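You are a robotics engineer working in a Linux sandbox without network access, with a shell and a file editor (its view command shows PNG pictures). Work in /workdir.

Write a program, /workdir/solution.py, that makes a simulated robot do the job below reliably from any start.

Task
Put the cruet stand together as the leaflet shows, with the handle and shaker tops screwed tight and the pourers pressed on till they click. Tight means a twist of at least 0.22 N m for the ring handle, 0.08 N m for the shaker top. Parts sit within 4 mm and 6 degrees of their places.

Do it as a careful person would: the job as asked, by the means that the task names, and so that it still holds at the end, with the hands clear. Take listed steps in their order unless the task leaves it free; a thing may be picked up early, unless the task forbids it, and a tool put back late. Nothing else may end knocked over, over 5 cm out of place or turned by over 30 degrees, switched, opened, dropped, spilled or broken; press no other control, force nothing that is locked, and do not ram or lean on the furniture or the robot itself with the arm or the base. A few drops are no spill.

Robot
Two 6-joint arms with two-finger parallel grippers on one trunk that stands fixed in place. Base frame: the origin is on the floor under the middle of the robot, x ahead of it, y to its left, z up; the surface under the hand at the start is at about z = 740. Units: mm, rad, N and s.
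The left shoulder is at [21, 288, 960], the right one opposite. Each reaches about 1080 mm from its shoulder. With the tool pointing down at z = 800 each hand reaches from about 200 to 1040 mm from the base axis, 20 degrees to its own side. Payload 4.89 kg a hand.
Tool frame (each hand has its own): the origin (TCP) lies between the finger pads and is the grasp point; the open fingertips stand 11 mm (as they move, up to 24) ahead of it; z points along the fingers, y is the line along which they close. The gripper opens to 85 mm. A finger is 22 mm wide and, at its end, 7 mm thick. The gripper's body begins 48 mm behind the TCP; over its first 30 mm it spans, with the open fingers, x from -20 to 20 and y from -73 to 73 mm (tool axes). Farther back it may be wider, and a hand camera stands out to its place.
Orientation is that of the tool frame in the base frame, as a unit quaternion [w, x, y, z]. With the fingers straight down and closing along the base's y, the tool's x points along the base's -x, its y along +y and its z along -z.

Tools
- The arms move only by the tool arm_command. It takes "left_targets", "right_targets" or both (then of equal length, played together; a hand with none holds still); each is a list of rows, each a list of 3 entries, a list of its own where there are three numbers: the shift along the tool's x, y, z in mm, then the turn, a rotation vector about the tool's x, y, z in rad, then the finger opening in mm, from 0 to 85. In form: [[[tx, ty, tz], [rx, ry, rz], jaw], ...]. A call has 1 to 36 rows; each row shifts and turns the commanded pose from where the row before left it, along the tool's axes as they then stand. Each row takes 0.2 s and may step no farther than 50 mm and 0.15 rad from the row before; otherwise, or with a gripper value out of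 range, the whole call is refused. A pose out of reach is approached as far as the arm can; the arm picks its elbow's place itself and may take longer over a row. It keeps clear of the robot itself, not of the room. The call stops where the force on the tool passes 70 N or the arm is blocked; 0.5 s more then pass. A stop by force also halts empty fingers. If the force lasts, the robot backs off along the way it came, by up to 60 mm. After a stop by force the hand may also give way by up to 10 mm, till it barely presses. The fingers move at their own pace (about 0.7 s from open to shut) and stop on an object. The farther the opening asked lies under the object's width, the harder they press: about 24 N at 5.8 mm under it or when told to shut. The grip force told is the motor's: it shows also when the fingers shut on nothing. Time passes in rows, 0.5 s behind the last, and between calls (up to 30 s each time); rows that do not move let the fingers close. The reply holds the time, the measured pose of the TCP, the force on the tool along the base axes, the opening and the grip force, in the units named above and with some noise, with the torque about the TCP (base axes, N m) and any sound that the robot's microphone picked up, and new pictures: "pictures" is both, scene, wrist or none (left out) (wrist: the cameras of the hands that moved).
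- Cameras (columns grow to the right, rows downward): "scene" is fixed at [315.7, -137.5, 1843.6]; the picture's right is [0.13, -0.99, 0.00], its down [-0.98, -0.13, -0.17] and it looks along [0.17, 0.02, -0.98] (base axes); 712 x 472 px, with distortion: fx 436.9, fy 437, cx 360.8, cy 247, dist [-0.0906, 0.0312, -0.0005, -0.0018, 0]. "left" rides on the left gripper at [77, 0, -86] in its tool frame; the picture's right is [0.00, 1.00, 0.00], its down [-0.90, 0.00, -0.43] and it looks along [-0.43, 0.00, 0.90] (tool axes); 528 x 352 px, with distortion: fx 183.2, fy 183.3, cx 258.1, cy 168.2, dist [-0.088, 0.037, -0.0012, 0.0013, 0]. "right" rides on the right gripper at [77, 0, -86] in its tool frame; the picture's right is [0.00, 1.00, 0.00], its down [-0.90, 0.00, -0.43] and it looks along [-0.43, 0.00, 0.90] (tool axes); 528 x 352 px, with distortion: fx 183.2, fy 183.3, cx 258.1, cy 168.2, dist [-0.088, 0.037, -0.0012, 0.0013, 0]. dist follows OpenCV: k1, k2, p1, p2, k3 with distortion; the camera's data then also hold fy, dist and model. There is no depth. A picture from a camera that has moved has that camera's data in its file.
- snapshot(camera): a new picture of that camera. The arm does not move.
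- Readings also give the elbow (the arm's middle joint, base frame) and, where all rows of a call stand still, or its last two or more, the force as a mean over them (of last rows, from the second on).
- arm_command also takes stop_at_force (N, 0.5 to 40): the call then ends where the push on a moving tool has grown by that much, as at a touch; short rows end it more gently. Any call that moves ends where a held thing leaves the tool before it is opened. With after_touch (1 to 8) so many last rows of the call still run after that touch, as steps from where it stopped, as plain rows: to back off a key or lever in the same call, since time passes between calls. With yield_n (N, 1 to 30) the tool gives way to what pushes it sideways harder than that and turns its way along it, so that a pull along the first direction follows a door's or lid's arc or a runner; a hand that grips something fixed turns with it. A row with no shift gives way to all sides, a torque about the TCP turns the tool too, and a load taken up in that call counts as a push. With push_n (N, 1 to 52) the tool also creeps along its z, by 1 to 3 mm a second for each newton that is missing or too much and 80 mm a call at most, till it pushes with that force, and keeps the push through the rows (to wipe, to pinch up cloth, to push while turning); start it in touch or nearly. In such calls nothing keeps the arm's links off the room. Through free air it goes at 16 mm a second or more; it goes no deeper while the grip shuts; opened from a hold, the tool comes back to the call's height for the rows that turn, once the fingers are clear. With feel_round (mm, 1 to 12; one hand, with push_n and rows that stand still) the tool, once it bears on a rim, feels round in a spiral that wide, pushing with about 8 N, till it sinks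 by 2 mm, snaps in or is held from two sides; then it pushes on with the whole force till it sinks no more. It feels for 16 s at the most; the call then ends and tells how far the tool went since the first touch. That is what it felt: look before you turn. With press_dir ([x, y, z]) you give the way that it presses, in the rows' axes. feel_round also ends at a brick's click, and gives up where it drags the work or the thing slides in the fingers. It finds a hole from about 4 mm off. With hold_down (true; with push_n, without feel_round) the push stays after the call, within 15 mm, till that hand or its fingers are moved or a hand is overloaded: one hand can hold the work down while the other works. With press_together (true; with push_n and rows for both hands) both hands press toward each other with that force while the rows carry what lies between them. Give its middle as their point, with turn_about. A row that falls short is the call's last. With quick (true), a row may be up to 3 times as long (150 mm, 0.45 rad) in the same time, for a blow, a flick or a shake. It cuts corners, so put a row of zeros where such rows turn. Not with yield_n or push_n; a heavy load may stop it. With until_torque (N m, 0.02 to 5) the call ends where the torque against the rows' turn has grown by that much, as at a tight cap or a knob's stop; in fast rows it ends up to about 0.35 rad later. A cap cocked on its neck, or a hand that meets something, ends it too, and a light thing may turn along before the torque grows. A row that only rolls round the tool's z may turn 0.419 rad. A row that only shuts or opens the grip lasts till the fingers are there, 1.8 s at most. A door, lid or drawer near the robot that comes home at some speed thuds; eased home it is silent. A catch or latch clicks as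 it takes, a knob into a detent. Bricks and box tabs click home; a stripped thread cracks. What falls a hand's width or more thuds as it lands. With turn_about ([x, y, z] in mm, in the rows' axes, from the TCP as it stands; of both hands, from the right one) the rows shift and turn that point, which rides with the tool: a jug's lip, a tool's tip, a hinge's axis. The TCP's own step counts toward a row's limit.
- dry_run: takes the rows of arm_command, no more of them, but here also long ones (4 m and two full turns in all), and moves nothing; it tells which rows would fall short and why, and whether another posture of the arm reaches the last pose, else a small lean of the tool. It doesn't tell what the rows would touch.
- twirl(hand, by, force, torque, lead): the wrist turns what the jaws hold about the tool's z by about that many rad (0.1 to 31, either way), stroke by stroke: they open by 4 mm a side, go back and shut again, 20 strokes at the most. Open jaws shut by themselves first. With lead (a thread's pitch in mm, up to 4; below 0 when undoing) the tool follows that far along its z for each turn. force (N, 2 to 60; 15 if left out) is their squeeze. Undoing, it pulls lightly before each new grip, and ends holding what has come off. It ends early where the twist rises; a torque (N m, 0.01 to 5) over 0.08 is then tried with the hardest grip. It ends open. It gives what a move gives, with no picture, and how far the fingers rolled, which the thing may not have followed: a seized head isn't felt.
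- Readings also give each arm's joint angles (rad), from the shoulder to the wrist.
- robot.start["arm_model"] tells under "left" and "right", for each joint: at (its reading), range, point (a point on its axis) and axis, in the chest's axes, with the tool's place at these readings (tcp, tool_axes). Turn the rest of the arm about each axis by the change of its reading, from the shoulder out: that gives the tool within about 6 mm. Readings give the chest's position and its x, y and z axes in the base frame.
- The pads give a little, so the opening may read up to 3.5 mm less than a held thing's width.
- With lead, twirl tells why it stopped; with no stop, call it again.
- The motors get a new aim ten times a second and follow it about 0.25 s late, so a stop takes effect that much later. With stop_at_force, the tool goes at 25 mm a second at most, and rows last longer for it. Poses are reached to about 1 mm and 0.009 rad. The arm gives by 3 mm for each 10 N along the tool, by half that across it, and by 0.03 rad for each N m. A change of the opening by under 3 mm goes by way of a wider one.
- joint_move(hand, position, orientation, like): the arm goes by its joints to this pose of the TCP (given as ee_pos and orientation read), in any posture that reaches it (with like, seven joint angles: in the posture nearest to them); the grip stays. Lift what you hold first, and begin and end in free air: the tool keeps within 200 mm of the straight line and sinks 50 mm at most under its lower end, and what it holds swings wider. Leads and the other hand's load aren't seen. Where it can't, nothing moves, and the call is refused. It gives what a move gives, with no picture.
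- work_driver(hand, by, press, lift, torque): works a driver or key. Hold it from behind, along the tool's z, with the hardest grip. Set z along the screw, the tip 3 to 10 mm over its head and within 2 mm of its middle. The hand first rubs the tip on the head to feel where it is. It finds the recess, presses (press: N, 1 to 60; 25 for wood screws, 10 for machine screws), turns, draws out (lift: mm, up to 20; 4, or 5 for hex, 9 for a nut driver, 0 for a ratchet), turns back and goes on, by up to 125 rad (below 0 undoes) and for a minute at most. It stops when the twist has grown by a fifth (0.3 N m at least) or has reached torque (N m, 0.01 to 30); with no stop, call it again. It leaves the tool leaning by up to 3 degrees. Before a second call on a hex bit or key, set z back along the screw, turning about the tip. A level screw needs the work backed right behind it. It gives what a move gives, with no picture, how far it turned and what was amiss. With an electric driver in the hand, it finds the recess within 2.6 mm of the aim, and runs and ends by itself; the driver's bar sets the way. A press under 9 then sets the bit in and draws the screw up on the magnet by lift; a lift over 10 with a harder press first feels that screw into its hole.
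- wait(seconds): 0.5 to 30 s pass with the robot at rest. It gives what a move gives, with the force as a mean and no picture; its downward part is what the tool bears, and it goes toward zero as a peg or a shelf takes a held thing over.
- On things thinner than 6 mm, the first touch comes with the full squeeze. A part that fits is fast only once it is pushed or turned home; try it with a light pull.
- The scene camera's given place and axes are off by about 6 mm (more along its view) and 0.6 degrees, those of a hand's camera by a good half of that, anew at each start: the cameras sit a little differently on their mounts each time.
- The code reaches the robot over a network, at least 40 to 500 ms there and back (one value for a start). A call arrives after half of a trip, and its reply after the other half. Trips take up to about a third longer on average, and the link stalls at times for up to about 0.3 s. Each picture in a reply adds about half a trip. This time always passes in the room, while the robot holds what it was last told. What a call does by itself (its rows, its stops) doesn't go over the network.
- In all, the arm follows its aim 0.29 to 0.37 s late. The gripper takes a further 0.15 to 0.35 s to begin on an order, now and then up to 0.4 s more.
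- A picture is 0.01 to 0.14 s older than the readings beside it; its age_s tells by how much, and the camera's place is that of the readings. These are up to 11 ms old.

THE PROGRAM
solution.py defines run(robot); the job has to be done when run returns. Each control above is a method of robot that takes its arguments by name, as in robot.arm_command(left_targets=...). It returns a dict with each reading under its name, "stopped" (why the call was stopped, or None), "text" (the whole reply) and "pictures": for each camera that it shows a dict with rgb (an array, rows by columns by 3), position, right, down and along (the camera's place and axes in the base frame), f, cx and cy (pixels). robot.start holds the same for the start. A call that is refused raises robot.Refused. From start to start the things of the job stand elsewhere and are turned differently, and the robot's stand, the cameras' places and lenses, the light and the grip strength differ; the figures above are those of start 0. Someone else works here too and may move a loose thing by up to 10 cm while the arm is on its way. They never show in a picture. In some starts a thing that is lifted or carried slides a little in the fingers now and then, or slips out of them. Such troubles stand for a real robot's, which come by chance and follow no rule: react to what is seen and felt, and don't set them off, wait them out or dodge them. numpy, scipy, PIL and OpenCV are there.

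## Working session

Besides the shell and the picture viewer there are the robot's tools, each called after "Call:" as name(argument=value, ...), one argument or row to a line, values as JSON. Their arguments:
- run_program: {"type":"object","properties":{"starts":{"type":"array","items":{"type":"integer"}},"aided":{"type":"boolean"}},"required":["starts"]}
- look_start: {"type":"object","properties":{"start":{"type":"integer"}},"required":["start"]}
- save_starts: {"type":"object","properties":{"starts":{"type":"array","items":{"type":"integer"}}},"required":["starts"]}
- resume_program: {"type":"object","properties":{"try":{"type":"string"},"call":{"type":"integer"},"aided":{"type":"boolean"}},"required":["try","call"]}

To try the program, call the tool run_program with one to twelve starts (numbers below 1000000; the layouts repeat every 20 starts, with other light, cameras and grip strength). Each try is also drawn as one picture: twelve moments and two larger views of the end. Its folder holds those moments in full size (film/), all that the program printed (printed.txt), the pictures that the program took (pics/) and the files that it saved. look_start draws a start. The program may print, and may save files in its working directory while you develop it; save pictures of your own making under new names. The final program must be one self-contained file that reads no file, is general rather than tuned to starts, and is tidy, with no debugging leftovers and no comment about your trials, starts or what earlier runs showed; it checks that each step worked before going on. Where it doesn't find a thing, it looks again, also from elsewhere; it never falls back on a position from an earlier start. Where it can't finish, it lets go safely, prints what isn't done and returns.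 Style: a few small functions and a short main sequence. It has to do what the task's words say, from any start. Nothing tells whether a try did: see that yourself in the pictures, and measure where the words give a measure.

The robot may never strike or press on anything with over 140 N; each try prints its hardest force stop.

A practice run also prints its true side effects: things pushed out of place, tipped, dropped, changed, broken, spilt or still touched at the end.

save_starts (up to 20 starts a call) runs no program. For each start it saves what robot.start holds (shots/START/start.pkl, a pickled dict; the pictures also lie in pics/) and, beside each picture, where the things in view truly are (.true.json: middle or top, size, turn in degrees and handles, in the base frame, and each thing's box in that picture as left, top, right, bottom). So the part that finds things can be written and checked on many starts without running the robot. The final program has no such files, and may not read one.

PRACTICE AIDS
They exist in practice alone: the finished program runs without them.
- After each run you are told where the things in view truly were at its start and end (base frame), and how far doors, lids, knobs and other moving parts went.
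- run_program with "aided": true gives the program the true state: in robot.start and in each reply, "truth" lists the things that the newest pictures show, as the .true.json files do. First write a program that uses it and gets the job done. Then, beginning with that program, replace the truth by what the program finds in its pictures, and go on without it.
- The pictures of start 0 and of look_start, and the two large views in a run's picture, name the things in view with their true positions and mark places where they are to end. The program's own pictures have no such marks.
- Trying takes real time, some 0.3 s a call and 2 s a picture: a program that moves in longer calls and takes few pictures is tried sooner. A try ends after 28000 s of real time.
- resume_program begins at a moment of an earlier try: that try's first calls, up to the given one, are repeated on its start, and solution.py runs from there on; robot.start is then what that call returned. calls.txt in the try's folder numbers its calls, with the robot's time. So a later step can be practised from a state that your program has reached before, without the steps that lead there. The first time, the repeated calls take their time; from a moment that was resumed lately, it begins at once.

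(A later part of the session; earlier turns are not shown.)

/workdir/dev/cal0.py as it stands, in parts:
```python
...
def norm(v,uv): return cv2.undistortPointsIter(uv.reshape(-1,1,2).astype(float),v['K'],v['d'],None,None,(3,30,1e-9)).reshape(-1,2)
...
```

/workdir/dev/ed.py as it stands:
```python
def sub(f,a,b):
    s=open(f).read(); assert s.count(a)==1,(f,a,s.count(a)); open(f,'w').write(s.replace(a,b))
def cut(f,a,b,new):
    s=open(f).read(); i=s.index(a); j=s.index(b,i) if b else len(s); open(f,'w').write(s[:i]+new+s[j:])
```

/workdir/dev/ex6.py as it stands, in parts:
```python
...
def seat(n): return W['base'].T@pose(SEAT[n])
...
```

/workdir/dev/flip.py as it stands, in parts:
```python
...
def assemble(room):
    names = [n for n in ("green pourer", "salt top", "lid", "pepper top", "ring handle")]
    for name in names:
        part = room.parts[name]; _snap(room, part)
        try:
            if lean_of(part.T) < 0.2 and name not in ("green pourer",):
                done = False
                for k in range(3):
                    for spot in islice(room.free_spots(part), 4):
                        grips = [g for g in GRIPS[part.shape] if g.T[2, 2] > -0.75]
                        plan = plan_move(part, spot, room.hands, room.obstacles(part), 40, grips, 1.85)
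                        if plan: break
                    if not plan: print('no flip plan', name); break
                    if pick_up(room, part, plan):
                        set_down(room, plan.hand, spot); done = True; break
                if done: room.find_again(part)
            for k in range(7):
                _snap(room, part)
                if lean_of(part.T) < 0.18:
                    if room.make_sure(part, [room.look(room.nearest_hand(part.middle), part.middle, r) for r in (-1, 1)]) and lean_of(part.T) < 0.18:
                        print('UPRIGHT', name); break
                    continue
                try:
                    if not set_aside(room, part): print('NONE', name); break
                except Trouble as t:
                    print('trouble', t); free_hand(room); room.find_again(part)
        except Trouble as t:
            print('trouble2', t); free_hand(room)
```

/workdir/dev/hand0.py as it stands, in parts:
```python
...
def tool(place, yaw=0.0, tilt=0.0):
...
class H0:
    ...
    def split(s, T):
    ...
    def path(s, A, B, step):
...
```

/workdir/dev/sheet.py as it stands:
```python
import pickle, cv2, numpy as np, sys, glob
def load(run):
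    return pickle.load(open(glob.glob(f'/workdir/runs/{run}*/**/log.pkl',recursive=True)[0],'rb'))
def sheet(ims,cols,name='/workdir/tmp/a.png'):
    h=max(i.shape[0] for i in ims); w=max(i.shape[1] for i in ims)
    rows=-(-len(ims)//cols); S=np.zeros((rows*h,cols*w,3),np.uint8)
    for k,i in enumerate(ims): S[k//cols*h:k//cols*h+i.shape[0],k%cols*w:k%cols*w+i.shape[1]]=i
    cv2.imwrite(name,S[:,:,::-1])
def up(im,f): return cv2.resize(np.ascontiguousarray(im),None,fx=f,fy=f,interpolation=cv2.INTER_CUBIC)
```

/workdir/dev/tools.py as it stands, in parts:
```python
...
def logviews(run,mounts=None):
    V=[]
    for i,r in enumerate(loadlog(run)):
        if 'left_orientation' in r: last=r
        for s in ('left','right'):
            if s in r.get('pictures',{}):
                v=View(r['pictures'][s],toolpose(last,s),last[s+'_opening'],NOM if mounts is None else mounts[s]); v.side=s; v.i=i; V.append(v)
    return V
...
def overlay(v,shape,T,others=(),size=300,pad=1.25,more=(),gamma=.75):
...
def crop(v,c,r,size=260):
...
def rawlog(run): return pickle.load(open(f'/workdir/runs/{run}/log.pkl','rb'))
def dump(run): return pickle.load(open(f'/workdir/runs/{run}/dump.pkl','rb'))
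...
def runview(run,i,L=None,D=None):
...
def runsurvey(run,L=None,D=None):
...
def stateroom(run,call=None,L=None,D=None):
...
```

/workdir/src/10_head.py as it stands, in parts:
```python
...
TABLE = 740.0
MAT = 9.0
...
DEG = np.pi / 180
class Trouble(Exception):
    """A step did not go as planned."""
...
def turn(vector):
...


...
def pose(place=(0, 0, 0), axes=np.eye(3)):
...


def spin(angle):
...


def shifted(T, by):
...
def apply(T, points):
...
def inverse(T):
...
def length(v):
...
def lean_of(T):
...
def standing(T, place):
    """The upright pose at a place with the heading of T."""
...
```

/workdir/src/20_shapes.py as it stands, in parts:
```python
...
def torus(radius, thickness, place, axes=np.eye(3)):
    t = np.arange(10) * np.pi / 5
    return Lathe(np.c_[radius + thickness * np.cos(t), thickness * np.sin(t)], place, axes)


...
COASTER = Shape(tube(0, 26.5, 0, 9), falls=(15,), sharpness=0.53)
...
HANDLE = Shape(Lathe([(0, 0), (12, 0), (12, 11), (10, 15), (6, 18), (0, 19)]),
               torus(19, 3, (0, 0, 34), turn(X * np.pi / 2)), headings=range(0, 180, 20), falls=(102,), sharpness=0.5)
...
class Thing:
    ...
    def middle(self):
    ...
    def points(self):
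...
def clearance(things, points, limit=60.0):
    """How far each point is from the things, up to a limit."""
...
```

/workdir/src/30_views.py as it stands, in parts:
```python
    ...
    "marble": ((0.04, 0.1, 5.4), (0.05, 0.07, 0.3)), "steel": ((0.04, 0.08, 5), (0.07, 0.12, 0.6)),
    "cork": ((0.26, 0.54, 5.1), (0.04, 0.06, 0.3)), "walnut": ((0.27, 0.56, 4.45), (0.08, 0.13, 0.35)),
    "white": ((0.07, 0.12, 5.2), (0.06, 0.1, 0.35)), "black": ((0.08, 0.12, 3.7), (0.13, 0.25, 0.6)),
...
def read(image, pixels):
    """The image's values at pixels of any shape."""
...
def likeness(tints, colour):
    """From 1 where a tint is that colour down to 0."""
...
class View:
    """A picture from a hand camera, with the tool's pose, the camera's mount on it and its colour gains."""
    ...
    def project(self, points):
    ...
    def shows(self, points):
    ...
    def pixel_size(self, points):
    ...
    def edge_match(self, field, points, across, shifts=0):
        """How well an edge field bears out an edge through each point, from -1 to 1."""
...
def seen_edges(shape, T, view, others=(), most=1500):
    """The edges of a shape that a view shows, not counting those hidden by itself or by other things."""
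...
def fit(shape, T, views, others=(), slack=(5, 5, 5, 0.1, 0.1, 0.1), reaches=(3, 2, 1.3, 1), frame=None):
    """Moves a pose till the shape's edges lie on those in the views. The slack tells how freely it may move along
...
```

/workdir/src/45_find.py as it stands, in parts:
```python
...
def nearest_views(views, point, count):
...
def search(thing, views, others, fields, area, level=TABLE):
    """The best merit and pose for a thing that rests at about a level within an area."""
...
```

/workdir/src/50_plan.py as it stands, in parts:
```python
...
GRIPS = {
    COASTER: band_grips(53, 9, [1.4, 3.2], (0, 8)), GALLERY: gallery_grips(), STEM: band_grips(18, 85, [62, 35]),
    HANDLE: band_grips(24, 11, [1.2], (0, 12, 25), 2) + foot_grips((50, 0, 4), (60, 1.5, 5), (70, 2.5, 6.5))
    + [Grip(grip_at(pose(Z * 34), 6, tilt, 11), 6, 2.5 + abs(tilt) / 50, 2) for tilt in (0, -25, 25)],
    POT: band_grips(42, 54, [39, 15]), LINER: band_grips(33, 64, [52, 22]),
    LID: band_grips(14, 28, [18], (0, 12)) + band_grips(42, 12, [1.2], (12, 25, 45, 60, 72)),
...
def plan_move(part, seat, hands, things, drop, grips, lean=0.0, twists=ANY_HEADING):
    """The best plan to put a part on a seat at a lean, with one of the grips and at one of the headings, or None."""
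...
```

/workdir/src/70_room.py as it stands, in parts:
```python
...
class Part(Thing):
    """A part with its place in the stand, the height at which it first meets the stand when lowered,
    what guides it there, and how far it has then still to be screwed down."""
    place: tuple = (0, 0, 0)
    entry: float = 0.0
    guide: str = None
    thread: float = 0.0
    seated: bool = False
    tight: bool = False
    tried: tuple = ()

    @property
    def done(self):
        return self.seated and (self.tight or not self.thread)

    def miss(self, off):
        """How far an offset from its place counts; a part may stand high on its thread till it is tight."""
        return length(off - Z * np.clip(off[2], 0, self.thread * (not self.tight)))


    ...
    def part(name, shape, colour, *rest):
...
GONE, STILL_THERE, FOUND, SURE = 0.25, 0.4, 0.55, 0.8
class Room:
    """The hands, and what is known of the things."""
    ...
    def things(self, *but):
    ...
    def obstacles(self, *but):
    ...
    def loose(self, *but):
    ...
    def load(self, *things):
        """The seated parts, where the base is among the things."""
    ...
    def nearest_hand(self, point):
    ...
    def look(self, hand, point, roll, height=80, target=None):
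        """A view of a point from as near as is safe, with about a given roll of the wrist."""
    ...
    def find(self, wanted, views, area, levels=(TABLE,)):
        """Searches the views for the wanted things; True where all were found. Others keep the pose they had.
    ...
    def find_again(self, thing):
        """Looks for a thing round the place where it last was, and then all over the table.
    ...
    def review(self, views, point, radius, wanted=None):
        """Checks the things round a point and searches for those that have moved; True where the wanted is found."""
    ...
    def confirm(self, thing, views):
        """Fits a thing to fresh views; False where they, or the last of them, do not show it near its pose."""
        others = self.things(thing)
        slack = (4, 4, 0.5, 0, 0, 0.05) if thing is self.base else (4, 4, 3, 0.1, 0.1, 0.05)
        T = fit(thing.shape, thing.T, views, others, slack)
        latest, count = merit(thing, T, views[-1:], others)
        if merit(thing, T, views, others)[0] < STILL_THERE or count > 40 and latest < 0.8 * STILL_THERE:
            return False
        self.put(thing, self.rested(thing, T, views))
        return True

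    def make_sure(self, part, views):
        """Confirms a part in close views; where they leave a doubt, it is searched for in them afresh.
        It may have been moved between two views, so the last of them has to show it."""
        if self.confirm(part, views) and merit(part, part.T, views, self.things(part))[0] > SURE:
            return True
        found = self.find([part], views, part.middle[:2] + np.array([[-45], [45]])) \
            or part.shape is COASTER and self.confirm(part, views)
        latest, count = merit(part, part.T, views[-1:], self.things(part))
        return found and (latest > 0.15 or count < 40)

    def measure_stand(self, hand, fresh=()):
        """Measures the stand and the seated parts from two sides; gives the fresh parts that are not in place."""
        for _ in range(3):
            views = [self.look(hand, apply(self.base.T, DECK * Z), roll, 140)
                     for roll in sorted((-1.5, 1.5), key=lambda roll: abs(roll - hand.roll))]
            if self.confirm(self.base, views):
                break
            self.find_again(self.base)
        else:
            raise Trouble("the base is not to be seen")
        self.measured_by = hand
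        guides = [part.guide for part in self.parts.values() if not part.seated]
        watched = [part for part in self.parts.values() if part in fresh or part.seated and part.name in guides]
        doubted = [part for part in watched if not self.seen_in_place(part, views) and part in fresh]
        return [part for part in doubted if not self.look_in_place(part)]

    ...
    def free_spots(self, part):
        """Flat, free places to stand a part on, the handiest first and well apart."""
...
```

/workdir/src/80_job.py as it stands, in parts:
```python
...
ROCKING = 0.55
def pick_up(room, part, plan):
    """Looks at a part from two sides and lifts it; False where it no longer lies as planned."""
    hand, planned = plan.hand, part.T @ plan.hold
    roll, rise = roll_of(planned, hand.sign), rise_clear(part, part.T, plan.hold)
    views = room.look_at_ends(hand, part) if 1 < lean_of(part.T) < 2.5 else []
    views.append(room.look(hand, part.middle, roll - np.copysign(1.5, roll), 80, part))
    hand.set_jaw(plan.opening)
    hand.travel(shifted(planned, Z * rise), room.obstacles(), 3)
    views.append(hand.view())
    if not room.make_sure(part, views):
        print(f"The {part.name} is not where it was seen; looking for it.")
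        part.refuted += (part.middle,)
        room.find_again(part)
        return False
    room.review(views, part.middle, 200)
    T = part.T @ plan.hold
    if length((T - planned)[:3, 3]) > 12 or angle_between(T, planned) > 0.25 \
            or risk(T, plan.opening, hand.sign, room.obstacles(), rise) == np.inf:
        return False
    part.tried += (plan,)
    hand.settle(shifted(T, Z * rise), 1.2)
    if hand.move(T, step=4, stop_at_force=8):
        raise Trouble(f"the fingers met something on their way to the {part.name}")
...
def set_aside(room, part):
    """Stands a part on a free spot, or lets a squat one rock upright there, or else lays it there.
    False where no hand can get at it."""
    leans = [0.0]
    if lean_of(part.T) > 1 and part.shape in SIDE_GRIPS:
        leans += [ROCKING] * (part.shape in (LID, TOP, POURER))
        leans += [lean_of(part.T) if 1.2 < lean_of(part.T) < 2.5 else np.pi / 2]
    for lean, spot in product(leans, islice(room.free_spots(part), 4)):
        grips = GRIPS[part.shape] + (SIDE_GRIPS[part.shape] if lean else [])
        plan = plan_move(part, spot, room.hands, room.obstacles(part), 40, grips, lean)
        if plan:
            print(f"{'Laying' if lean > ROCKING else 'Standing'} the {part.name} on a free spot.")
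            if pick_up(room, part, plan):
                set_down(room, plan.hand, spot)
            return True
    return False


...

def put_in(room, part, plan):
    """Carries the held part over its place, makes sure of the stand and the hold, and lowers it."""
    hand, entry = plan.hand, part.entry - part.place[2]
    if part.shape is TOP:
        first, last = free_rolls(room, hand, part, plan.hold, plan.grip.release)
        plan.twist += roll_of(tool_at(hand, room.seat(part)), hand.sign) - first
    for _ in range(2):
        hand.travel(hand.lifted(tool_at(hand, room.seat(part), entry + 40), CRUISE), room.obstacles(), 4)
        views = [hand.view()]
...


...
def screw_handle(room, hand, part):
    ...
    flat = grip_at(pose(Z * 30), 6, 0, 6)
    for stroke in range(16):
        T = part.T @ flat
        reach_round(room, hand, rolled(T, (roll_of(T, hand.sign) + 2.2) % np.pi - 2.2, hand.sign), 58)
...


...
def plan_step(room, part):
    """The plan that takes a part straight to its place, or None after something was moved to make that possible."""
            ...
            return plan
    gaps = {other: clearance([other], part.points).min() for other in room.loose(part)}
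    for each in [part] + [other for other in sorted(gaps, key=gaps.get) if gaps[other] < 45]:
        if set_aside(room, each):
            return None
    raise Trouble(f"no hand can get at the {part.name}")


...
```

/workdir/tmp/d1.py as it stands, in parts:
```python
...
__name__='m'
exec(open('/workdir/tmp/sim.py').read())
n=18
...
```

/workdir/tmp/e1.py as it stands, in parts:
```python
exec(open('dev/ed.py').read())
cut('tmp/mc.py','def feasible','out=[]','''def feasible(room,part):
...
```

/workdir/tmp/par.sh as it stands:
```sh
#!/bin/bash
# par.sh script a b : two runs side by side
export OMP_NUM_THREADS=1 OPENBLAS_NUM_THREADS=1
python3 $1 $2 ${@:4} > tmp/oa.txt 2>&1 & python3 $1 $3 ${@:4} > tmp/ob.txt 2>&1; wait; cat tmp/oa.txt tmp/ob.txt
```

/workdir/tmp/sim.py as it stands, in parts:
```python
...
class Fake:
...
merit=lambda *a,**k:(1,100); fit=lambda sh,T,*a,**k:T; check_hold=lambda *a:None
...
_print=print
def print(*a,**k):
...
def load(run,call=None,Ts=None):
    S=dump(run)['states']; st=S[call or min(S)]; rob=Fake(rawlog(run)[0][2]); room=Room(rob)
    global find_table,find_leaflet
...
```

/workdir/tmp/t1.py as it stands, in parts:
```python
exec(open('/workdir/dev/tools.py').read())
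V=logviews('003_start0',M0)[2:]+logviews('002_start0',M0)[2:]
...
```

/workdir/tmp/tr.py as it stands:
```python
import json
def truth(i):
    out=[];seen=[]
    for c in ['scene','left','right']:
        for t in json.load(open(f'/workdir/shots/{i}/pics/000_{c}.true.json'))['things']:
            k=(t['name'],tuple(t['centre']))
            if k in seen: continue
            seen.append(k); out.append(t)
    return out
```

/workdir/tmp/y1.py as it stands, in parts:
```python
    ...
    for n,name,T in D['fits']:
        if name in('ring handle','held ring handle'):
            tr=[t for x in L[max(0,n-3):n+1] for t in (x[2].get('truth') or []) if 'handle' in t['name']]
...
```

View /workdir/tmp/a.png

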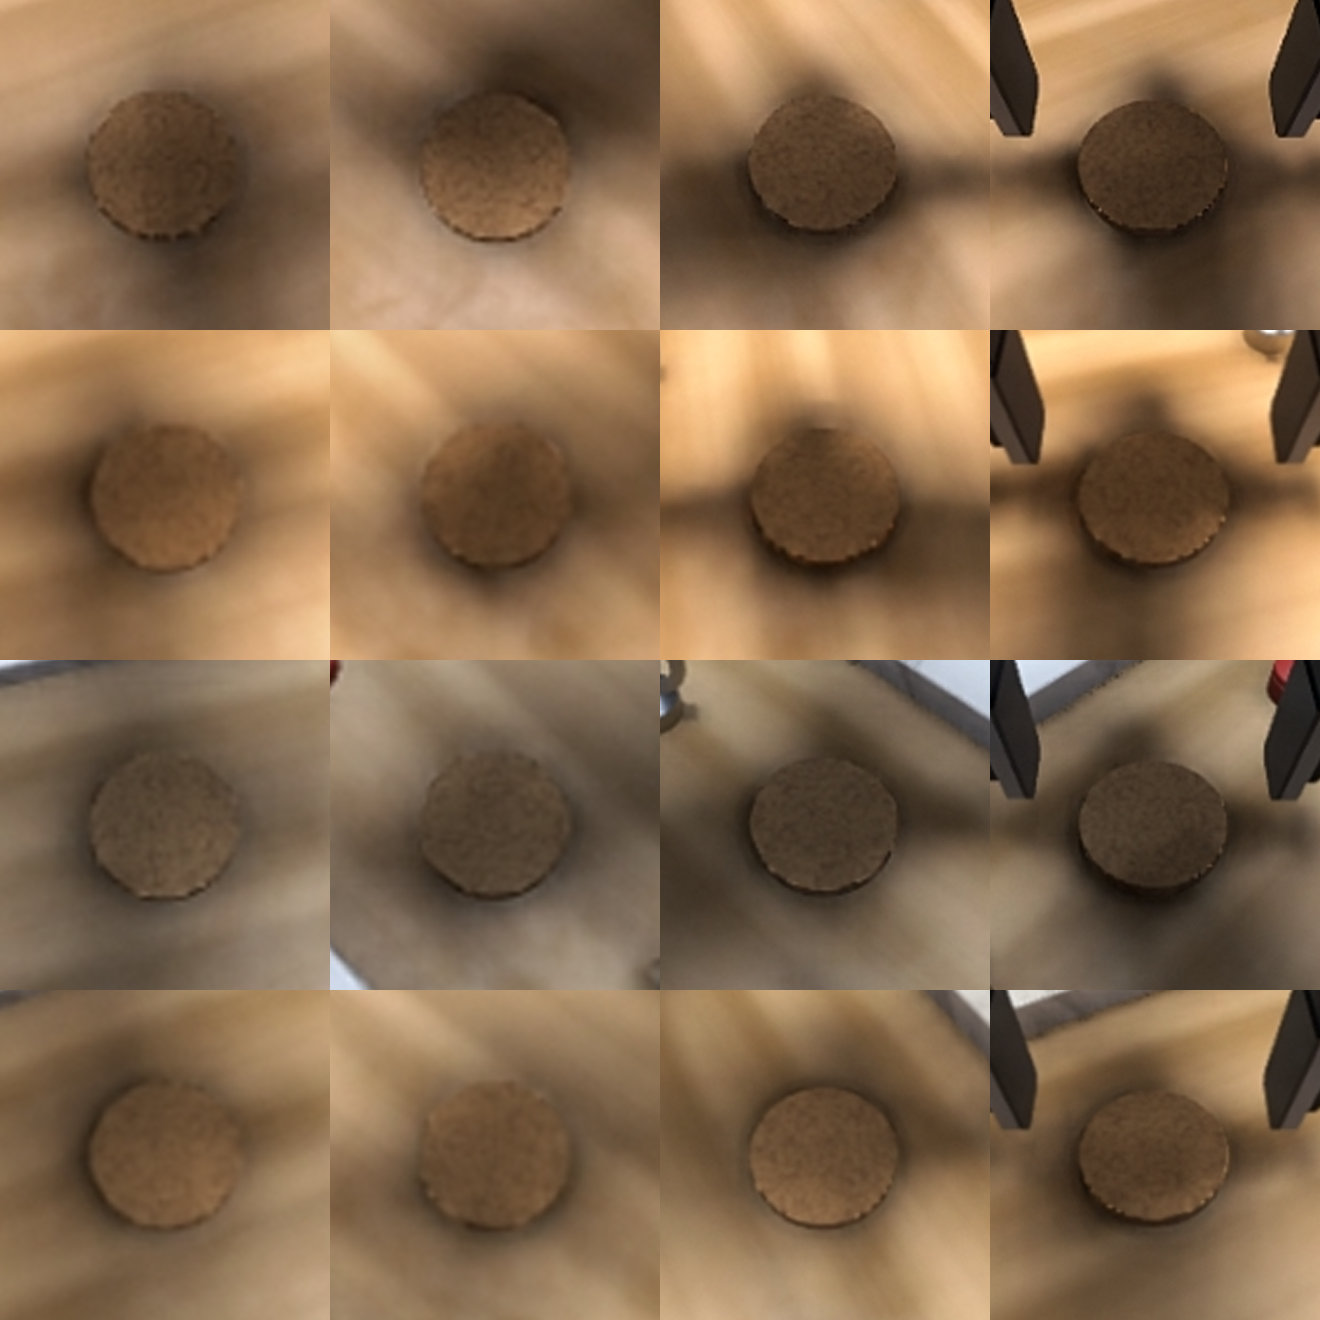

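```bash
cd /workdir; cat > tmp/k3.py <<'E'
exec(open('dev/tools.py').read())
out=[]
for run in sorted(os.path.basename(os.path.dirname(r)) for r in glob.glob('runs/02[78]_*/log.pkl')):
    L=rawlog(run); D=dump(run); S=D['states']
    for k in range(1,len(L)):
        r=L[k][2]
        if not r['pictures'] or not r.get('truth'): continue
        cs=[t for t in r['truth'] if 'coaster' in t['name'] and t['centre'][2]<746 and t['tilt']==0]
        if not cs: continue
        v=runview(run,k,L,D)
        for t in cs:
            T=pose([*t['centre'][:2],TABLE])
            if not v.shows(apply(T,COASTER.middle)[None])[0] or length(v.eye-T[:3,3])>450: continue
            T=fit(COASTER,T,[v],(),(1,1,0,0,0,0),(1.3,1))
            p,a=seen_edges(COASTER,T,v)
            if len(p)<50: continue
            e=v.edge_match(v.field,p,a); tint=read(v.tint,v.project(p-a*2.5*v.pixel_size(p)[:,None]))
            n=len(p)+10; m=min(1,likeness(tint,'cork').sum()/n/.35)**.5
            out.append((run,k,length(v.eye-T[:3,3]),e.sum()/n/.53,m,*np.median(tint,0)))
import pickle; pickle.dump(out,open('tmp/k3.pkl','wb'))
A=np.array([o[2:] for o in out]); print(len(A))
for lo,hi in((0,180),(180,260),(260,340),(340,450)):
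    B=A[(A[:,0]>=lo)&(A[:,0]<hi)]; print(lo,hi,len(B)); 
    if len(B):
        for name,c in zip(('edge','match','red','yel','bright'),B[:,1:].T): print('  ',name,np.percentile(c,[0,10,50,90,100]))
for o in sorted(out,key=lambda o:o[3]*o[4])[:25]: print(o[0],o[1],np.array(o[2:]))
E
python3 tmp/k3.py
```

```text
262
0 180 20
   edge [0.76 0.79 0.91 1.12 1.2 ]
   match [0.28 0.33 0.65 1.   1.  ]
   red [0.26 0.27 0.29 0.3  0.31]
   yel [0.49 0.52 0.54 0.56 0.57]
   bright [4.02 4.11 4.43 4.74 4.94]
180 260 28
   edge [0.73 0.83 0.98 1.11 1.21]
   match [0.36 0.41 1.   1.   1.  ]
   red [0.25 0.25 0.27 0.29 0.3 ]
   yel [0.49 0.52 0.54 0.55 0.56]
   bright [4.12 4.25 4.66 5.08 5.12]
260 340 127
   edge [0.48 0.64 0.91 1.09 1.26]
   match [0.42 0.64 1.   1.   1.  ]
   red [0.12 0.25 0.27 0.29 0.3 ]
   yel [0.44 0.5  0.54 0.55 0.56]
   bright [4.19 4.43 4.94 5.16 5.29]
340 450 87
   edge [0.65 0.78 0.92 1.05 1.18]
   match [0.24 1.   1.   1.   1.  ]
   red [0.11 0.25 0.26 0.26 0.27]
   yel [0.41 0.51 0.53 0.55 0.56]
   bright [4.9  4.99 5.11 5.2  5.27]
028_start313 28 [395.87   0.9    0.24   0.11   0.41   5.17]
028_start230 121 [156.24   0.87   0.28   0.29   0.53   4.02]
028_start313 107 [162.83   0.76   0.34   0.29   0.55   4.11]
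028_start313 144 [162.53   0.9    0.29   0.3    0.56   4.05]
028_start313 102 [300.53   0.65   0.43   0.29   0.54   4.19]
028_start313 150 [300.68   0.61   0.51   0.29   0.54   4.28]
028_start316 81 [159.97   0.88   0.35   0.28   0.5    4.23]
028_start230 114 [291.51   0.69   0.46   0.28   0.53   4.24]
028_start313 141 [192.1    0.93   0.36   0.29   0.54   4.12]
028_start313 113 [300.12   0.65   0.51   0.28   0.54   4.27]
028_start238 48 [298.32   0.48   0.72   0.29   0.53   4.51]
028_start238 63 [325.47   0.55   0.64   0.29   0.55   4.19]
028_start306 57 [160.51   0.8    0.45   0.31   0.56   4.36]
028_start316 78 [191.13   0.88   0.41   0.26   0.49   4.29]
028_start230 118 [182.19   0.93   0.4    0.28   0.52   4.16]
028_start313 72 [335.     0.9    0.42   0.12   0.44   5.22]
028_start238 57 [159.88   0.76   0.51   0.29   0.53   4.36]
028_start316 103 [165.44   0.9    0.44   0.26   0.49   4.28]
028_start313 104 [191.01   0.97   0.41   0.28   0.54   4.17]
028_start316 76 [298.68   0.75   0.53   0.27   0.49   4.39]
028_start316 87 [297.81   0.73   0.56   0.26   0.5    4.41]
028_start316 85 [297.01   0.7    0.6    0.27   0.5    4.38]
028_start307 89 [290.07   0.7    0.61   0.29   0.54   4.44]
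028_start307 94 [153.34   1.     0.45   0.3    0.54   4.27]
028_start230 123 [291.35   0.71   0.64   0.28   0.53   4.42]
```

```bash
cd /workdir; grep -H "confirm " runs/02[3-8]_*/debug.txt | grep " err " | sed 's/runs\///; s/\/debug.txt:/ /' | python3 -c "
import sys,re,collections,numpy as np
R=collections.defaultdict(set)
for l in sys.stdin:
    m=re.search(r'^(\S+) \[(\d+) .*confirm (.*) (True|False) \[(.*?)\] lean (\S+) merit (\[.*\]) err (\[.*?\])',l)
    if not m: continue
    mer=eval(m[7]); e=np.linalg.norm(eval(m[8]))
    if len(mer)<2 or e>3 or min(a for a,b in mer)<.06: continue
    n=m[3]; n=n.split()[-1] if n.split()[-1] in('coaster','top') else n
    R[n].add((round(sum(a*b for a,b in mer)/sum(b for a,b in mer),2),mer[-1][0],m[1][4:].replace('start','')+':'+m[2]))
for n,v in R.items():
    v=sorted(v); print(n,len(v),'median',v[len(v)//2][0],'low',v[:5],'lowlast',sorted(x[1] for x in v)[:4])
"; grep -h "not seen in its place\|amiss" runs/02[3-8]_*/debug.txt | cut -c1-150
```

```text
base 981 median 0.96 low [(0.72, 0.8, '307:148'), (0.77, 0.92, '110:63'), (0.78, 0.79, '102:433'), (0.78, 0.83, '313:156'), (0.78, 0.87, '235:46')] lowlast [0.69, 0.7, 0.72, 0.76]
coaster 155 median 0.97 low [(0.23, 0.17, '230:112'), (0.26, 0.22, '230:121'), (0.26, 0.24, '230:311'), (0.28, 0.24, '313:144'), (0.31, 0.24, '313:107')] lowlast [0.17, 0.2, 0.22, 0.24]
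gallery 49 median 1.16 low [(1.07, 1.04, '113:219'), (1.09, 1.05, '10:137'), (1.1, 1.08, '102:187'), (1.1, 1.08, '313:137'), (1.1, 1.14, '312:99')] lowlast [1.04, 1.05, 1.08, 1.08]
stem 47 median 1.18 low [(1.08, 1.03, '110:204'), (1.09, 1.1, '235:134'), (1.1, 1.13, '14:131'), (1.11, 1.01, '102:211'), (1.11, 1.04, '16:118')] lowlast [1.0, 1.01, 1.03, 1.04]
ring handle 132 median 1.01 low [(0.5, 0.28, '117:227'), (0.56, 0.38, '17:136'), (0.56, 0.42, '237:153'), (0.6, 0.52, '221:151'), (0.65, 0.57, '233:147')] lowlast [0.28, 0.38, 0.42, 0.52]
pot 39 median 1.23 low [(1.03, 0.93, '102:305'), (1.1, 1.08, '312:228'), (1.12, 1.03, '302:210'), (1.13, 1.13, '118:255'), (1.15, 1.08, '10:302')] lowlast [0.93, 1.03, 1.04, 1.06]
liner 42 median 1.28 low [(1.12, 0.94, '17:296'), (1.12, 1.13, '306:239'), (1.18, 1.2, '305:280'), (1.19, 1.31, '110:367'), (1.2, 1.31, '312:251')] lowlast [0.94, 1.13, 1.14, 1.15]
lid 51 median 1.01 low [(0.83, 0.75, '113:392'), (0.84, 0.72, '102:349'), (0.86, 0.77, '110:395'), (0.87, 0.78, '13:283'), (0.88, 0.68, '205:175')] lowlast [0.68, 0.72, 0.73, 0.75]
salt shaker 37 median 1.03 low [(0.81, 0.98, '17:379'), (0.82, 0.99, '117:388'), (0.86, 0.9, '114:304'), (0.89, 1.04, '319:282'), (0.9, 1.02, '313:336')] lowlast [0.69, 0.87, 0.87, 0.9]
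pepper shaker 39 median 0.93 low [(0.67, 0.7, '16:292'), (0.71, 0.65, '118:364'), (0.72, 0.63, '100:317'), (0.77, 0.82, '1:340'), (0.8, 0.54, '110:468')] lowlast [0.54, 0.63, 0.65, 0.7]
top 71 median 1.25 low [(0.44, 0.5, '214:210'), (0.71, 0.54, '207:106'), (0.79, 0.69, '205:124'), (0.8, 1.02, '214:172'), (0.81, 0.99, '214:193')] lowlast [0.5, 0.52, 0.54, 0.69]
green cruet 33 median 1.03 low [(0.91, 0.86, '19:492'), (0.96, 0.95, '319:485'), (0.96, 1.03, '118:551'), (0.97, 1.09, '16:502'), (0.98, 1.02, '6:499')] lowlast [0.86, 0.95, 0.96, 0.97]
red cruet 43 median 1.1 low [(0.93, 0.73, '109:454'), (0.96, 0.86, '104:509'), (0.97, 1.02, '312:516'), (1.0, 0.92, '109:446'), (1.01, 0.86, '117:614')] lowlast [0.73, 0.86, 0.86, 0.92]
green pourer 60 median 0.99 low [(0.88, 0.85, '214:51'), (0.89, 0.84, '114:882'), (0.89, 0.88, '104:574'), (0.89, 0.89, '114:757'), (0.9, 0.79, '114:923')] lowlast [0.79, 0.79, 0.81, 0.81]
red pourer 33 median 1.04 low [(0.17, 0.19, '13:82'), (0.19, 0.25, '313:150'), (0.24, 0.31, '313:113'), (0.96, 0.97, '113:742'), (0.96, 1.0, '11:559')] lowlast [0.19, 0.25, 0.31, 0.96]
[308 885s]   stand pepper shaker off [-0.0, 0.0, -0.0] amiss err [0.6, 0.9, -0.0] tilt 0
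[308 885s] The pepper shaker is not seen in its place; looking for it.
[375 1134s]   stand pepper shaker off [0.0, -0.0, 0.0] amiss err [0.4, -0.8, -0.0] tilt 0
[375 1134s] The pepper shaker is not seen in its place; looking for it.
[245 799s]   stand left coaster off [0.0, 0.0, 0.0] amiss err [-4.2, -3.4, -2.5] tilt 5
[245 799s] The left coaster is not seen in its place; looking for it.
[142 468s]   stand right coaster off [-0.0, -0.0, 0.0] amiss err [-4.1, -3.3, -1.5] tilt 4
[142 468s] The right coaster is not seen in its place; looking for it.
[135 431s]   stand right coaster off [0.0, -0.0, 0.0] amiss err [5.6, -5.5, -2.5] tilt 5
[135 431s] The right coaster is not seen in its place; looking for it.
```

```bash
cd /workdir; python3 - <<'E'
exec(open('dev/tools.py').read())
ims=[]
for run,n in (('027_start221',151),('027_start237',153)):
    L=rawlog(run); D=dump(run)
    T=[T for k,name,T in D['fits'] if k==n and name=='ring handle'][0]
    for k in [k for k in range(n,n-6,-1) if L[k][2]['pictures']][:2]:
        v=runview(run,k,L,D); p,a=seen_edges(HANDLE,T,v)
        e=v.edge_match(v.field,p,a); tint=read(v.tint,v.project(p-a*2.5*v.pixel_size(p)[:,None]))
        c=len(p)+10; m=min(1,likeness(tint,'steel').sum()/c/.35)**.5
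        print(run,k,'edge %.2f match %.2f'%(e.sum()/c/.5,m),np.percentile(tint,[20,50,80],axis=0).T.tolist().__repr__()[:0],np.percentile(tint,[20,50,80],axis=0).T.round(2).tolist())
        ims.append(np.ascontiguousarray(crop(v,apply(T,HANDLE.middle),50,300)))
cv2.imwrite('tmp/a.png',np.hstack(ims)[...,::-1])
E
```

```text
027_start221 151 edge 0.52 match 1.00  [[0.07, 0.13, 0.21], [0.11, 0.23, 0.39], [4.34, 4.58, 4.83]]
027_start221 149 edge 0.67 match 1.00  [[0.06, 0.13, 0.21], [0.1, 0.24, 0.41], [4.46, 4.6, 4.82]]
027_start237 153 edge 0.42 match 1.00  [[0.01, 0.03, 0.05], [0.03, 0.07, 0.09], [4.47, 5.0, 5.21]]
027_start237 150 edge 0.68 match 1.00  [[0.01, 0.04, 0.06], [0.04, 0.07, 0.1], [4.64, 4.82, 5.07]]
```

View /workdir/tmp/a.png

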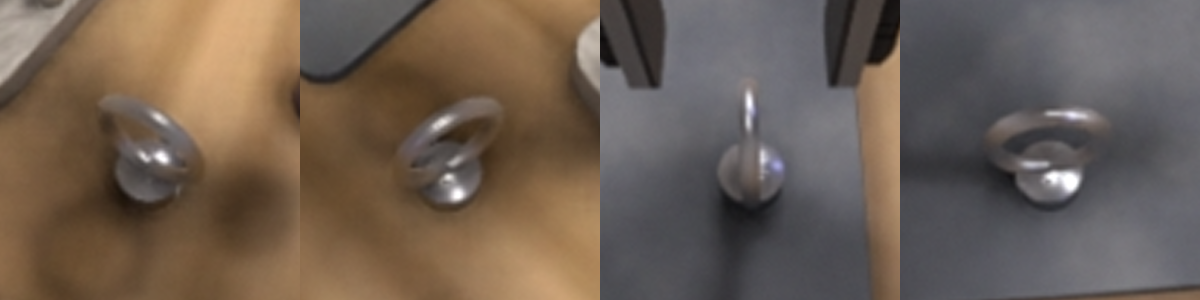

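```bash
cd /workdir; python3 - <<'E'
exec(open('dev/ed.py').read())
sub('src/30_views.py','"cork": ((0.26, 0.54, 5.1), (0.04, 0.06, 0.3))','"cork": ((0.27, 0.54, 4.8), (0.04, 0.06, 0.65))')
f='src/70_room.py'
cut(f,'    def make_sure(self, part, views):','    def measure_stand(','''    def make_sure(self, part, views):
        """Confirms a part in close views, searching them afresh where they leave a doubt.
        Where they do not show it, gives False and looks for it elsewhere."""
        if self.confirm(part, views) and merit(part, part.T, views, self.things(part))[0] > SURE:
            return True
        self.find([part], views, part.middle[:2] + np.array([[-45], [45]]))
        if self.confirm(part, views):
            return True
        print(f"The {part.name} is not where it was seen; looking for it.")
        part.refuted += (part.middle,)
        self.find_again(part)
        return False

''')
sub(f,'count > 40 and latest < 0.8 * STILL_THERE','count > 40 and latest < STILL_THERE / 2')
f='src/80_job.py'
sub(f,'''    if not room.make_sure(part, views):
        print(f"The {part.name} is not where it was seen; looking for it.")
        part.refuted += (part.middle,)
        room.find_again(part)
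        return False
''','''    if not room.make_sure(part, views):
        return False
''')
sub(f,'''    gaps = {other: clearance([other], part.points).min() for other in room.loose(part)}
    for each in [part] + [other for other in sorted(gaps, key=gaps.get) if gaps[other] < 45]:
        if set_aside(room, each):
            return None
    raise Trouble(f"no hand can get at the {part.name}")
''','''    if not set_aside(room, part):
        make_way(room, part)
    return None
''')
sub(f,'''def put_in(room, part, plan):''','''def make_way(room, part):
    """Takes a close look at a part that no hand can get at, and sets a neighbour of it aside."""
    hand, before = room.nearest_hand(part.middle), part.T
    seen = room.make_sure(part, [room.look(hand, part.middle, roll, 80, part) for roll in (-1, 1)])
    if seen and length((part.T - before)[:3, 3]) < 5 and abs(lean_of(part.T) - lean_of(before)) < 0.15:
        gaps = {other: clearance([other], part.points).min() for other in room.loose(part)}
        if not any(set_aside(room, other) for other in sorted(gaps, key=gaps.get) if gaps[other] < 45):
            raise Trouble(f"no hand can get at the {part.name}")


def put_in(room, part, plan):''')
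sub('tmp/sim.py','Fake(rawlog(run)[0][2])',"Fake(pickle.load(open('/workdir/tmp/start.pkl','rb')))")
E
cat > tmp/k4.py <<'E'
exec(open('dev/tools.py').read())
for run,n in [a.split(':') for a in sys.argv[1].split(',')]:
    n=int(n); L=rawlog(run); D=dump(run); room=stateroom(run,n-7,L,D); part=room.parts['right coaster']
    V=[runview(run,k,L,D) for k in range(n-5,n+1) if L[k][2]['pictures']]
    t0=time.time(); point=np.array([*part.middle[:2],TABLE]); r=room.review(V,point,350,part)
    print(run,n,len(V),r,part.middle,lean_of(part.T),merit(part,part.T,V,room.things(part)),time.time()-t0)
E
tmp/par.sh tmp/k4.py 028_start230:127,028_start313:113 028_start316:87,028_start313:150
cat > tmp/k5.py <<'E'
exec(open('dev/tools.py').read())
for run in sys.argv[1].split(','):
    L=rawlog(run); D=dump(run); room=stateroom(run,None,L,D); V=runsurvey(run,L,D); cs=[room.parts[s+' coaster'] for s in('left','right')]
    old=[c.middle for c in cs]
    for c in cs: c.T=None
    t0=time.time(); r=room.find(cs,V,room.area)
    print(run,r,[(c.T is not None and (round(min(length(c.middle-o) for o in old),1),round(merit(c,c.T,nearest_views(V,c.middle,5),room.things(c))[0],2))) for c in cs],'%.0f s'%(time.time()-t0),flush=True)
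E
tmp/par.sh tmp/k5.py 028_start230,028_start313,028_start316,028_start238,028_start307,028_start102,028_start13 028_start306,027_start220,027_start221,027_start222,027_start224,027_start235,027_start237
```

```text
028_start230 127 3 True [460.18 115.67 744.5 ] 1.4901161193847656e-08 (np.float64(0.860656201839447), 219) 0.2442934513092041
028_start313 113 3 True [507.41 141.54 744.5 ] 1.4901161193847656e-08 (np.float64(0.7622678279876709), 220) 2.03938889503479
028_start316 87 3 True [484.53 163.21 744.5 ] 4.4703483581542975e-08 (np.float64(0.7506322264671326), 221) 2.3038153648376465
028_start313 150 3 True [507.44 141.39 744.5 ] 2.9802322387695312e-08 (np.float64(0.7380544543266296), 220) 4.118345737457275
028_start230 True [(np.float64(0.0), np.float64(1.26)), (np.float64(0.1), np.float64(1.11))] 1 s
028_start313 True [(np.float64(0.1), np.float64(1.69)), (np.float64(0.4), np.float64(0.94))] 1 s
028_start316 True [(np.float64(0.0), np.float64(1.7)), (np.float64(0.0), np.float64(0.97))] 1 s
028_start238 True [(np.float64(0.0), np.float64(0.99)), (np.float64(0.0), np.float64(0.97))] 1 s
028_start307 True [(np.float64(0.0), np.float64(1.51)), (np.float64(0.0), np.float64(0.98))] 1 s
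028_start102 True [(np.float64(0.0), np.float64(1.66)), (np.float64(0.0), np.float64(0.99))] 1 s
028_start13 True [(np.float64(0.0), np.float64(1.7)), (np.float64(0.0), np.float64(1.07))] 1 s
028_start306 True [(np.float64(0.0), np.float64(0.99)), (np.float64(0.0), np.float64(1.05))] 1 s
027_start220 True [(np.float64(0.0), np.float64(1.0)), (np.float64(0.0), np.float64(1.04))] 1 s
027_start221 True [(np.float64(0.0), np.float64(1.47)), (np.float64(0.0), np.float64(1.01))] 1 s
027_start222 True [(np.float64(0.0), np.float64(1.69)), (np.float64(0.0), np.float64(1.04))] 1 s
027_start224 True [(np.float64(0.0), np.float64(1.56)), (np.float64(0.0), np.float64(1.08))] 1 s
027_start235 True [(np.float64(0.0), np.float64(1.21)), (np.float64(0.0), np.float64(1.1))] 1 s
027_start237 True [(np.float64(0.0), np.float64(1.64)), (np.float64(0.2), np.float64(1.2))] 1 s
```

```bash
cd /workdir; cat > tmp/h3.py <<'E'
__name__='x'
exec(open('tmp/sim.py').read())
rng=np.random.default_rng(int(sys.argv[2]) if len(sys.argv)>2 else 1)
def outcome(room,part):
    seq=[]
    def pick(room,part_,plan):
        hand=plan.hand; hand.part,hand.plan=part_,plan; return True
    def down(room,hand,spot):
        p=hand.part; p.T=spot@spin(hand.plan.twist)@hand.plan.attitude; hand.part=None
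        seq.append(('' if p is part else p.name+' ')+('lay' if lean_of(p.T)>1 else 'stand'))
        if 0.3<lean_of(p.T)<1: p.T=standing(p.T,spot[:3,3])
    global pick_up,set_down
    pick_up,set_down=pick,down
    for k in range(6):
        try: plan=plan_step(room,part)
        except Trouble as t: return ' '.join(seq+['NONE'])
        if plan: return ' '.join(seq+['ok'])
    return 'LOOP'
print=lambda *a,**k:None
Room.look=lambda *a,**k:None
for run in sys.argv[1].split(','):
    S=dump(run)['states']; ks=[k for k in S if S[k]['at']=='ring handle']
    if not ks: continue
    out=[]
    for _ in range(4):
        rob,room=load(run,ks[0]); part=room.parts['ring handle']; P=part.T.copy(); f=rng.random()**2
        for _ in range(200):
            R=turn(Z*rng.random()*6.3)@turn(X*102*DEG); c=P[:3,3]+f*(room.base.T-P)[:3,3]+rng.normal(size=3)*50
            part.T=pose([*c[:2],TABLE-(HANDLE.points@R[2]).min()],R)
            if clearance(room.boards,part.points).min()<0: part.T=shifted(part.T,MAT*Z)
            if clearance([t for t in room.obstacles(part) if t.colour not in('wood','slate')],part.points).min()>5: break
        out.append(outcome(room,part))
    _print(run,' | '.join(out),flush=True)
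E
A=$(ls runs | grep "^02[346]" | awk 'NR%2==0' | tr '\n' ',' | sed 's/,$//'); B=$(ls runs | grep "^02[346]" | awk 'NR%2==1' | tr '\n' ',' | sed 's/,$//'); echo "$A $B" > tmp/AB.txt; time tmp/par.sh tmp/h3.py $A $B
```

```text
023_start10 NONE | NONE | lay ok | NONE
023_start13 ok | lay ok | ok | ok
023_start16 ok | lay ok | ok | ok
023_start19 ok | ok | ok | ok
023_start6 ok | lay ok | ok | ok
023_start9 ok | ok | ok | ok
024_start101 lay ok | ok | ok | ok
024_start103 lay ok | lay ok | ok | ok
024_start109 ok | ok | ok | ok
024_start113 ok | lay ok | ok | lay ok
024_start115 lay lay ok | ok | ok | lay lay ok
024_start118 ok | liner stand NONE | ok | ok
026_start303 ok | lay ok | LOOP | ok
026_start306 ok | ok | ok | ok
026_start308 ok | ok | lay ok | ok
026_start312 ok | ok | lay ok | ok
026_start314 ok | lay ok | ok | ok
026_start319 ok | ok | ok | ok
023_start1 ok | lay ok | ok | ok
023_start11 ok | ok | ok | lay ok
023_start14 lay ok | ok | ok | ok
023_start17 ok | ok | ok | ok
023_start3 ok | lay ok | lay ok | ok
023_start8 NONE | pepper shaker stand ok | lay ok | pot stand NONE
024_start100 ok | ok | ok | ok
024_start102 ok | ok | ok | ok
024_start104 ok | ok | lay ok | ok
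024_start110 lay ok | ok | ok | lay ok
024_start114 ok | ok | ok | ok
024_start117 ok | liner stand ok | ok | ok
026_start302 lay ok | lay ok | lay ok | ok
026_start305 ok | ok | liner stand salt shaker stand NONE | lay ok
026_start307 ok | ok | ok | lay ok
026_start311 ok | ok | ok | ok
026_start313 NONE | ok | lay ok | ok
026_start316 ok | ok | ok | ok
real	0m19.876s
user	0m38.017s
sys	0m0.218s
```

```bash
cd /workdir; python3 - <<'E'
exec(open('dev/ed.py').read())
s=open('tmp/h3.py').read()
s=s.replace("    return 'LOOP'","    p=plan_move(part,room.seat(part),room.hands,room.obstacles(part),25,GRIPS[HANDLE])\n    return 'LOOP any=%s at %s base %s'%(bool(p),part.middle.round(),room.base.middle.round())")
s=s.replace("range(4):\n        rob","range(16):\n        rob").replace("' | '.join(out)","dict(Counter(out))")
open('tmp/h4.py','w').write(s)
E
time tmp/par.sh tmp/h4.py $(cat tmp/AB.txt) 2 | grep "LOOP\|lay lay lay"
```

```text
023_start9 {'ok': 14, 'LOOP any=False at [395. -15. 748.] base [570. -12. 816.]': 1, 'NONE': 1}
026_start303 {'ok': 6, 'lay ok': 4, 'LOOP any=True at [600. 145. 748.] base [426. 184. 816.]': 4, 'green cruet stand ok': 1, 'liner stand ok': 1}
023_start3 {'ok': 5, 'LOOP any=True at [600. 285. 748.] base [426. 183. 816.]': 1, 'lay ok': 7, 'liner stand ok': 1, 'liner stand lay ok': 1, 'LOOP any=True at [600. 145. 748.] base [426. 183. 816.]': 1}
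023_start8 {'LOOP any=False at [400.  25. 748.] base [638.   9. 816.]': 1, 'ok': 10, 'lay ok': 3, 'pot stand NONE': 1, 'pot stand ok': 1}
024_start100 {'ok': 10, 'LOOP any=True at [420. -15. 748.] base [609.  -6. 816.]': 2, 'LOOP any=True at [420.   5. 748.] base [609.  -6. 816.]': 1, 'lay ok': 3}
024_start102 {'ok': 10, 'lay ok': 5, 'LOOP any=False at [395. 115. 748.] base [586.  50. 816.]': 1}
026_start302 {'ok': 15, 'LOOP any=False at [400. 115. 748.] base [586.  50. 816.]': 1}
real	1m12.157s
user	2m19.380s
sys	0m0.318s
```

```bash
cd /workdir; python3 - <<'E'
exec(open('dev/ed.py').read())
sub('src/70_room.py','''    tried: tuple = ()
''','''    tried: tuple = ()
    laid: int = 0
''')
f='src/80_job.py'
sub(f,'''    """Stands a part on a free spot, or lets a squat one rock upright there, or else lays it there.
    False where no hand can get at it."""''','''    """Stands a part on a free spot, or lets a squat one rock upright there, or else lays it there, on another
    spot each time. False where no hand can get at it."""''')
sub(f,'''product(leans, islice(room.free_spots(part), 4)):''','''product(leans, islice(room.free_spots(part), part.laid % 4, part.laid % 4 + 4)):''')
sub(f,'''                set_down(room, plan.hand, spot)
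            return True''','''                set_down(room, plan.hand, spot)
                part.laid += lean > ROCKING
            return True''')
sub('tmp/h4.py','range(6)','range(10)')
E
time tmp/par.sh tmp/h4.py $(cat tmp/AB.txt) 2 | grep "LOOP\|lay lay"
```

```text
023_start9 {'ok': 14, 'lay lay lay ok': 1, 'NONE': 1}
024_start115 {'lay ok': 5, 'ok': 10, 'lay lay lay lay ok': 1}
026_start303 {'ok': 6, 'lay ok': 4, 'lay lay ok': 4, 'green cruet stand ok': 1, 'liner stand ok': 1}
023_start3 {'ok': 5, 'liner stand lay lay ok': 1, 'lay ok': 7, 'liner stand ok': 1, 'liner stand lay ok': 1, 'lay lay ok': 1}
023_start8 {'lay lay ok': 1, 'ok': 10, 'lay ok': 3, 'pot stand NONE': 1, 'pot stand ok': 1}
024_start100 {'ok': 10, 'lay lay ok': 3, 'lay ok': 3}
024_start102 {'ok': 10, 'lay ok': 5, 'lay lay ok': 1}
026_start302 {'ok': 15, 'lay lay ok': 1}
real	0m59.418s
user	1m47.724s
sys	0m0.335s
```

```bash
cd /workdir; cat > tmp/y2.py <<'E'
exec(open('dev/tools.py').read())
def yaw(T): return np.degrees(np.arctan2(T[1,0],T[0,0]))
ims=[]
for run in ('027_start221','027_start222','027_start220','027_start224','027_start235','027_start237'):
    L=rawlog(run); D=dump(run); seq=[]; base=None
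    for i,x in enumerate(L):
        tr=x[2].get('truth') or []
        b=[t for t in tr if 'base' in t['name']]; h=[t for t in tr if 'handle' in t['name']]
        if b: base=b[0]
        if h and base and length(np.subtract(h[0]['centre'],base['centre'])[:2])<40 and 900<h[0]['centre'][2]<1000:
            e=(round(h[0]['centre'][2]),round((h[0]['yaw']-base['yaw']+90)%180-90),h[0]['tilt'])
            if not seq or seq[-1][1]!=e: seq.append((i,e))
    print(run,seq[:8],seq[-3:])
    n,_,T=[f for f in D['fits'] if f[1]=='held ring handle'][-1]
    ks=[k for k in range(n,n-6,-1) if L[k][2]['pictures']][:2]; V=[runview(run,k,L,D) for k in ks]
    B=inverse(V[0].tool)@T
    for v in V: v.tool0=v.tool
    W=[View(v.picture,np.eye(4),v.opening,inverse(v.tool)@v.T) for v in V]
    tr=[t for t in L[n][2]['truth'] if 'handle' in t['name']][0]
    print('   believed err %.1f'%((yaw(T)-tr['yaw']+90)%180-90),end=' ')
    for sl in (0.05,0.15):
        pads=pose(Z*14,np.c_[np.cross(Y,B[:3,2]),Y,B[:3,2]])
        F=fit(HANDLE,B,W,(),(0.15,0.3,4,0.002,0.05,0.002),(5,3,2,1.3,1),pads)
        G=fit(HANDLE,B,W,(),(0.5,0.5,1,0.01,0.01,sl),(3,2,1.3,1),B)
        print('| fit %.1f twistfit %.1f'%((yaw(V[0].tool@F)-tr['yaw']+90)%180-90,(yaw(V[0].tool@G)-tr['yaw']+90)%180-90),end=' ')
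    print()
    ims.append(overlay(W[0],HANDLE,B,more=[(HANDLE,G)]))
cv2.imwrite('tmp/a.png',np.vstack([np.hstack(ims[:3]),np.hstack(ims[3:])])[...,::-1])
E
python3 tmp/y2.py
```

```text
027_start221 [(177, (961, 17, 0)), (179, (946, 18, 1)), (181, (926, 18, 0)), (183, (915, 17, 0)), (193, (915, 20, 0)), (194, (915, 61, 0)), (200, (914, 67, 0)), (204, (914, 70, 0))] [(235, (911, -2, 0)), (236, (911, -5, 0)), (237, (911, -6, 0))]
   believed err 5.5 | fit 5.5 twistfit 5.3 | fit 5.5 twistfit 3.9 
027_start222 [(202, (960, 19, 1)), (204, (948, 19, 1)), (206, (926, 19, 1)), (209, (927, 19, 1)), (210, (915, 18, 0)), (221, (915, 21, 0)), (222, (915, -49, 0)), (227, (914, -49, 0))] [(264, (911, -3, 0)), (265, (911, -4, 0)), (266, (911, -6, 0))]
   believed err 3.7 | fit 3.7 twistfit 5.8 | fit 3.7 twistfit 11.1 
027_start220 [(143, (960, 22, 0)), (145, (946, 22, 0)), (147, (926, 22, 0)), (149, (915, 23, 0)), (159, (915, 25, 0)), (160, (915, -53, 0)), (165, (914, -49, 0)), (166, (914, -48, 0))] [(197, (911, 5, 0)), (198, (911, 3, 0)), (199, (911, 1, 0))]
   believed err 0.7 | fit 0.6 twistfit 0.3 | fit 0.6 twistfit 0.3 
027_start224 [(151, (962, 23, 0)), (153, (947, 22, 0)), (155, (926, 22, 0)), (156, (915, 22, 0)), (167, (915, -43, 0)), (172, (914, -36, 0)), (180, (913, -43, 0)), (184, (913, -33, 0))] [(206, (911, 3, 0)), (207, (911, 2, 0)), (208, (911, 0, 0))]
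   believed err 0.6 | fit 0.6 twistfit 0.7 | fit 0.6 twistfit 0.8 
027_start235 [(193, (962, 27, 0)), (195, (946, 27, 0)), (197, (926, 27, 0)), (199, (927, 27, 0)), (200, (915, 27, 0)), (211, (915, 1, 0)), (212, (914, -39, 0)), (217, (914, -30, 0))] [(248, (911, 6, 0)), (249, (911, 4, 0)), (250, (911, 2, 0))]
   believed err -3.4 | fit -3.4 twistfit -0.8 | fit -3.4 twistfit 1.9 
027_start237 [(159, (961, 23, 0)), (161, (946, 23, 1)), (163, (927, 23, 0)), (165, (926, 23, 0)), (166, (915, 23, 0)), (178, (915, 26, 0)), (179, (915, -37, 0)), (184, (914, -32, 0))] [(220, (911, 5, 0)), (221, (911, 4, 0)), (222, (911, 2, 0))]
   believed err -0.2 | fit -0.2 twistfit -0.0 | fit -0.2 twistfit -0.0 
```

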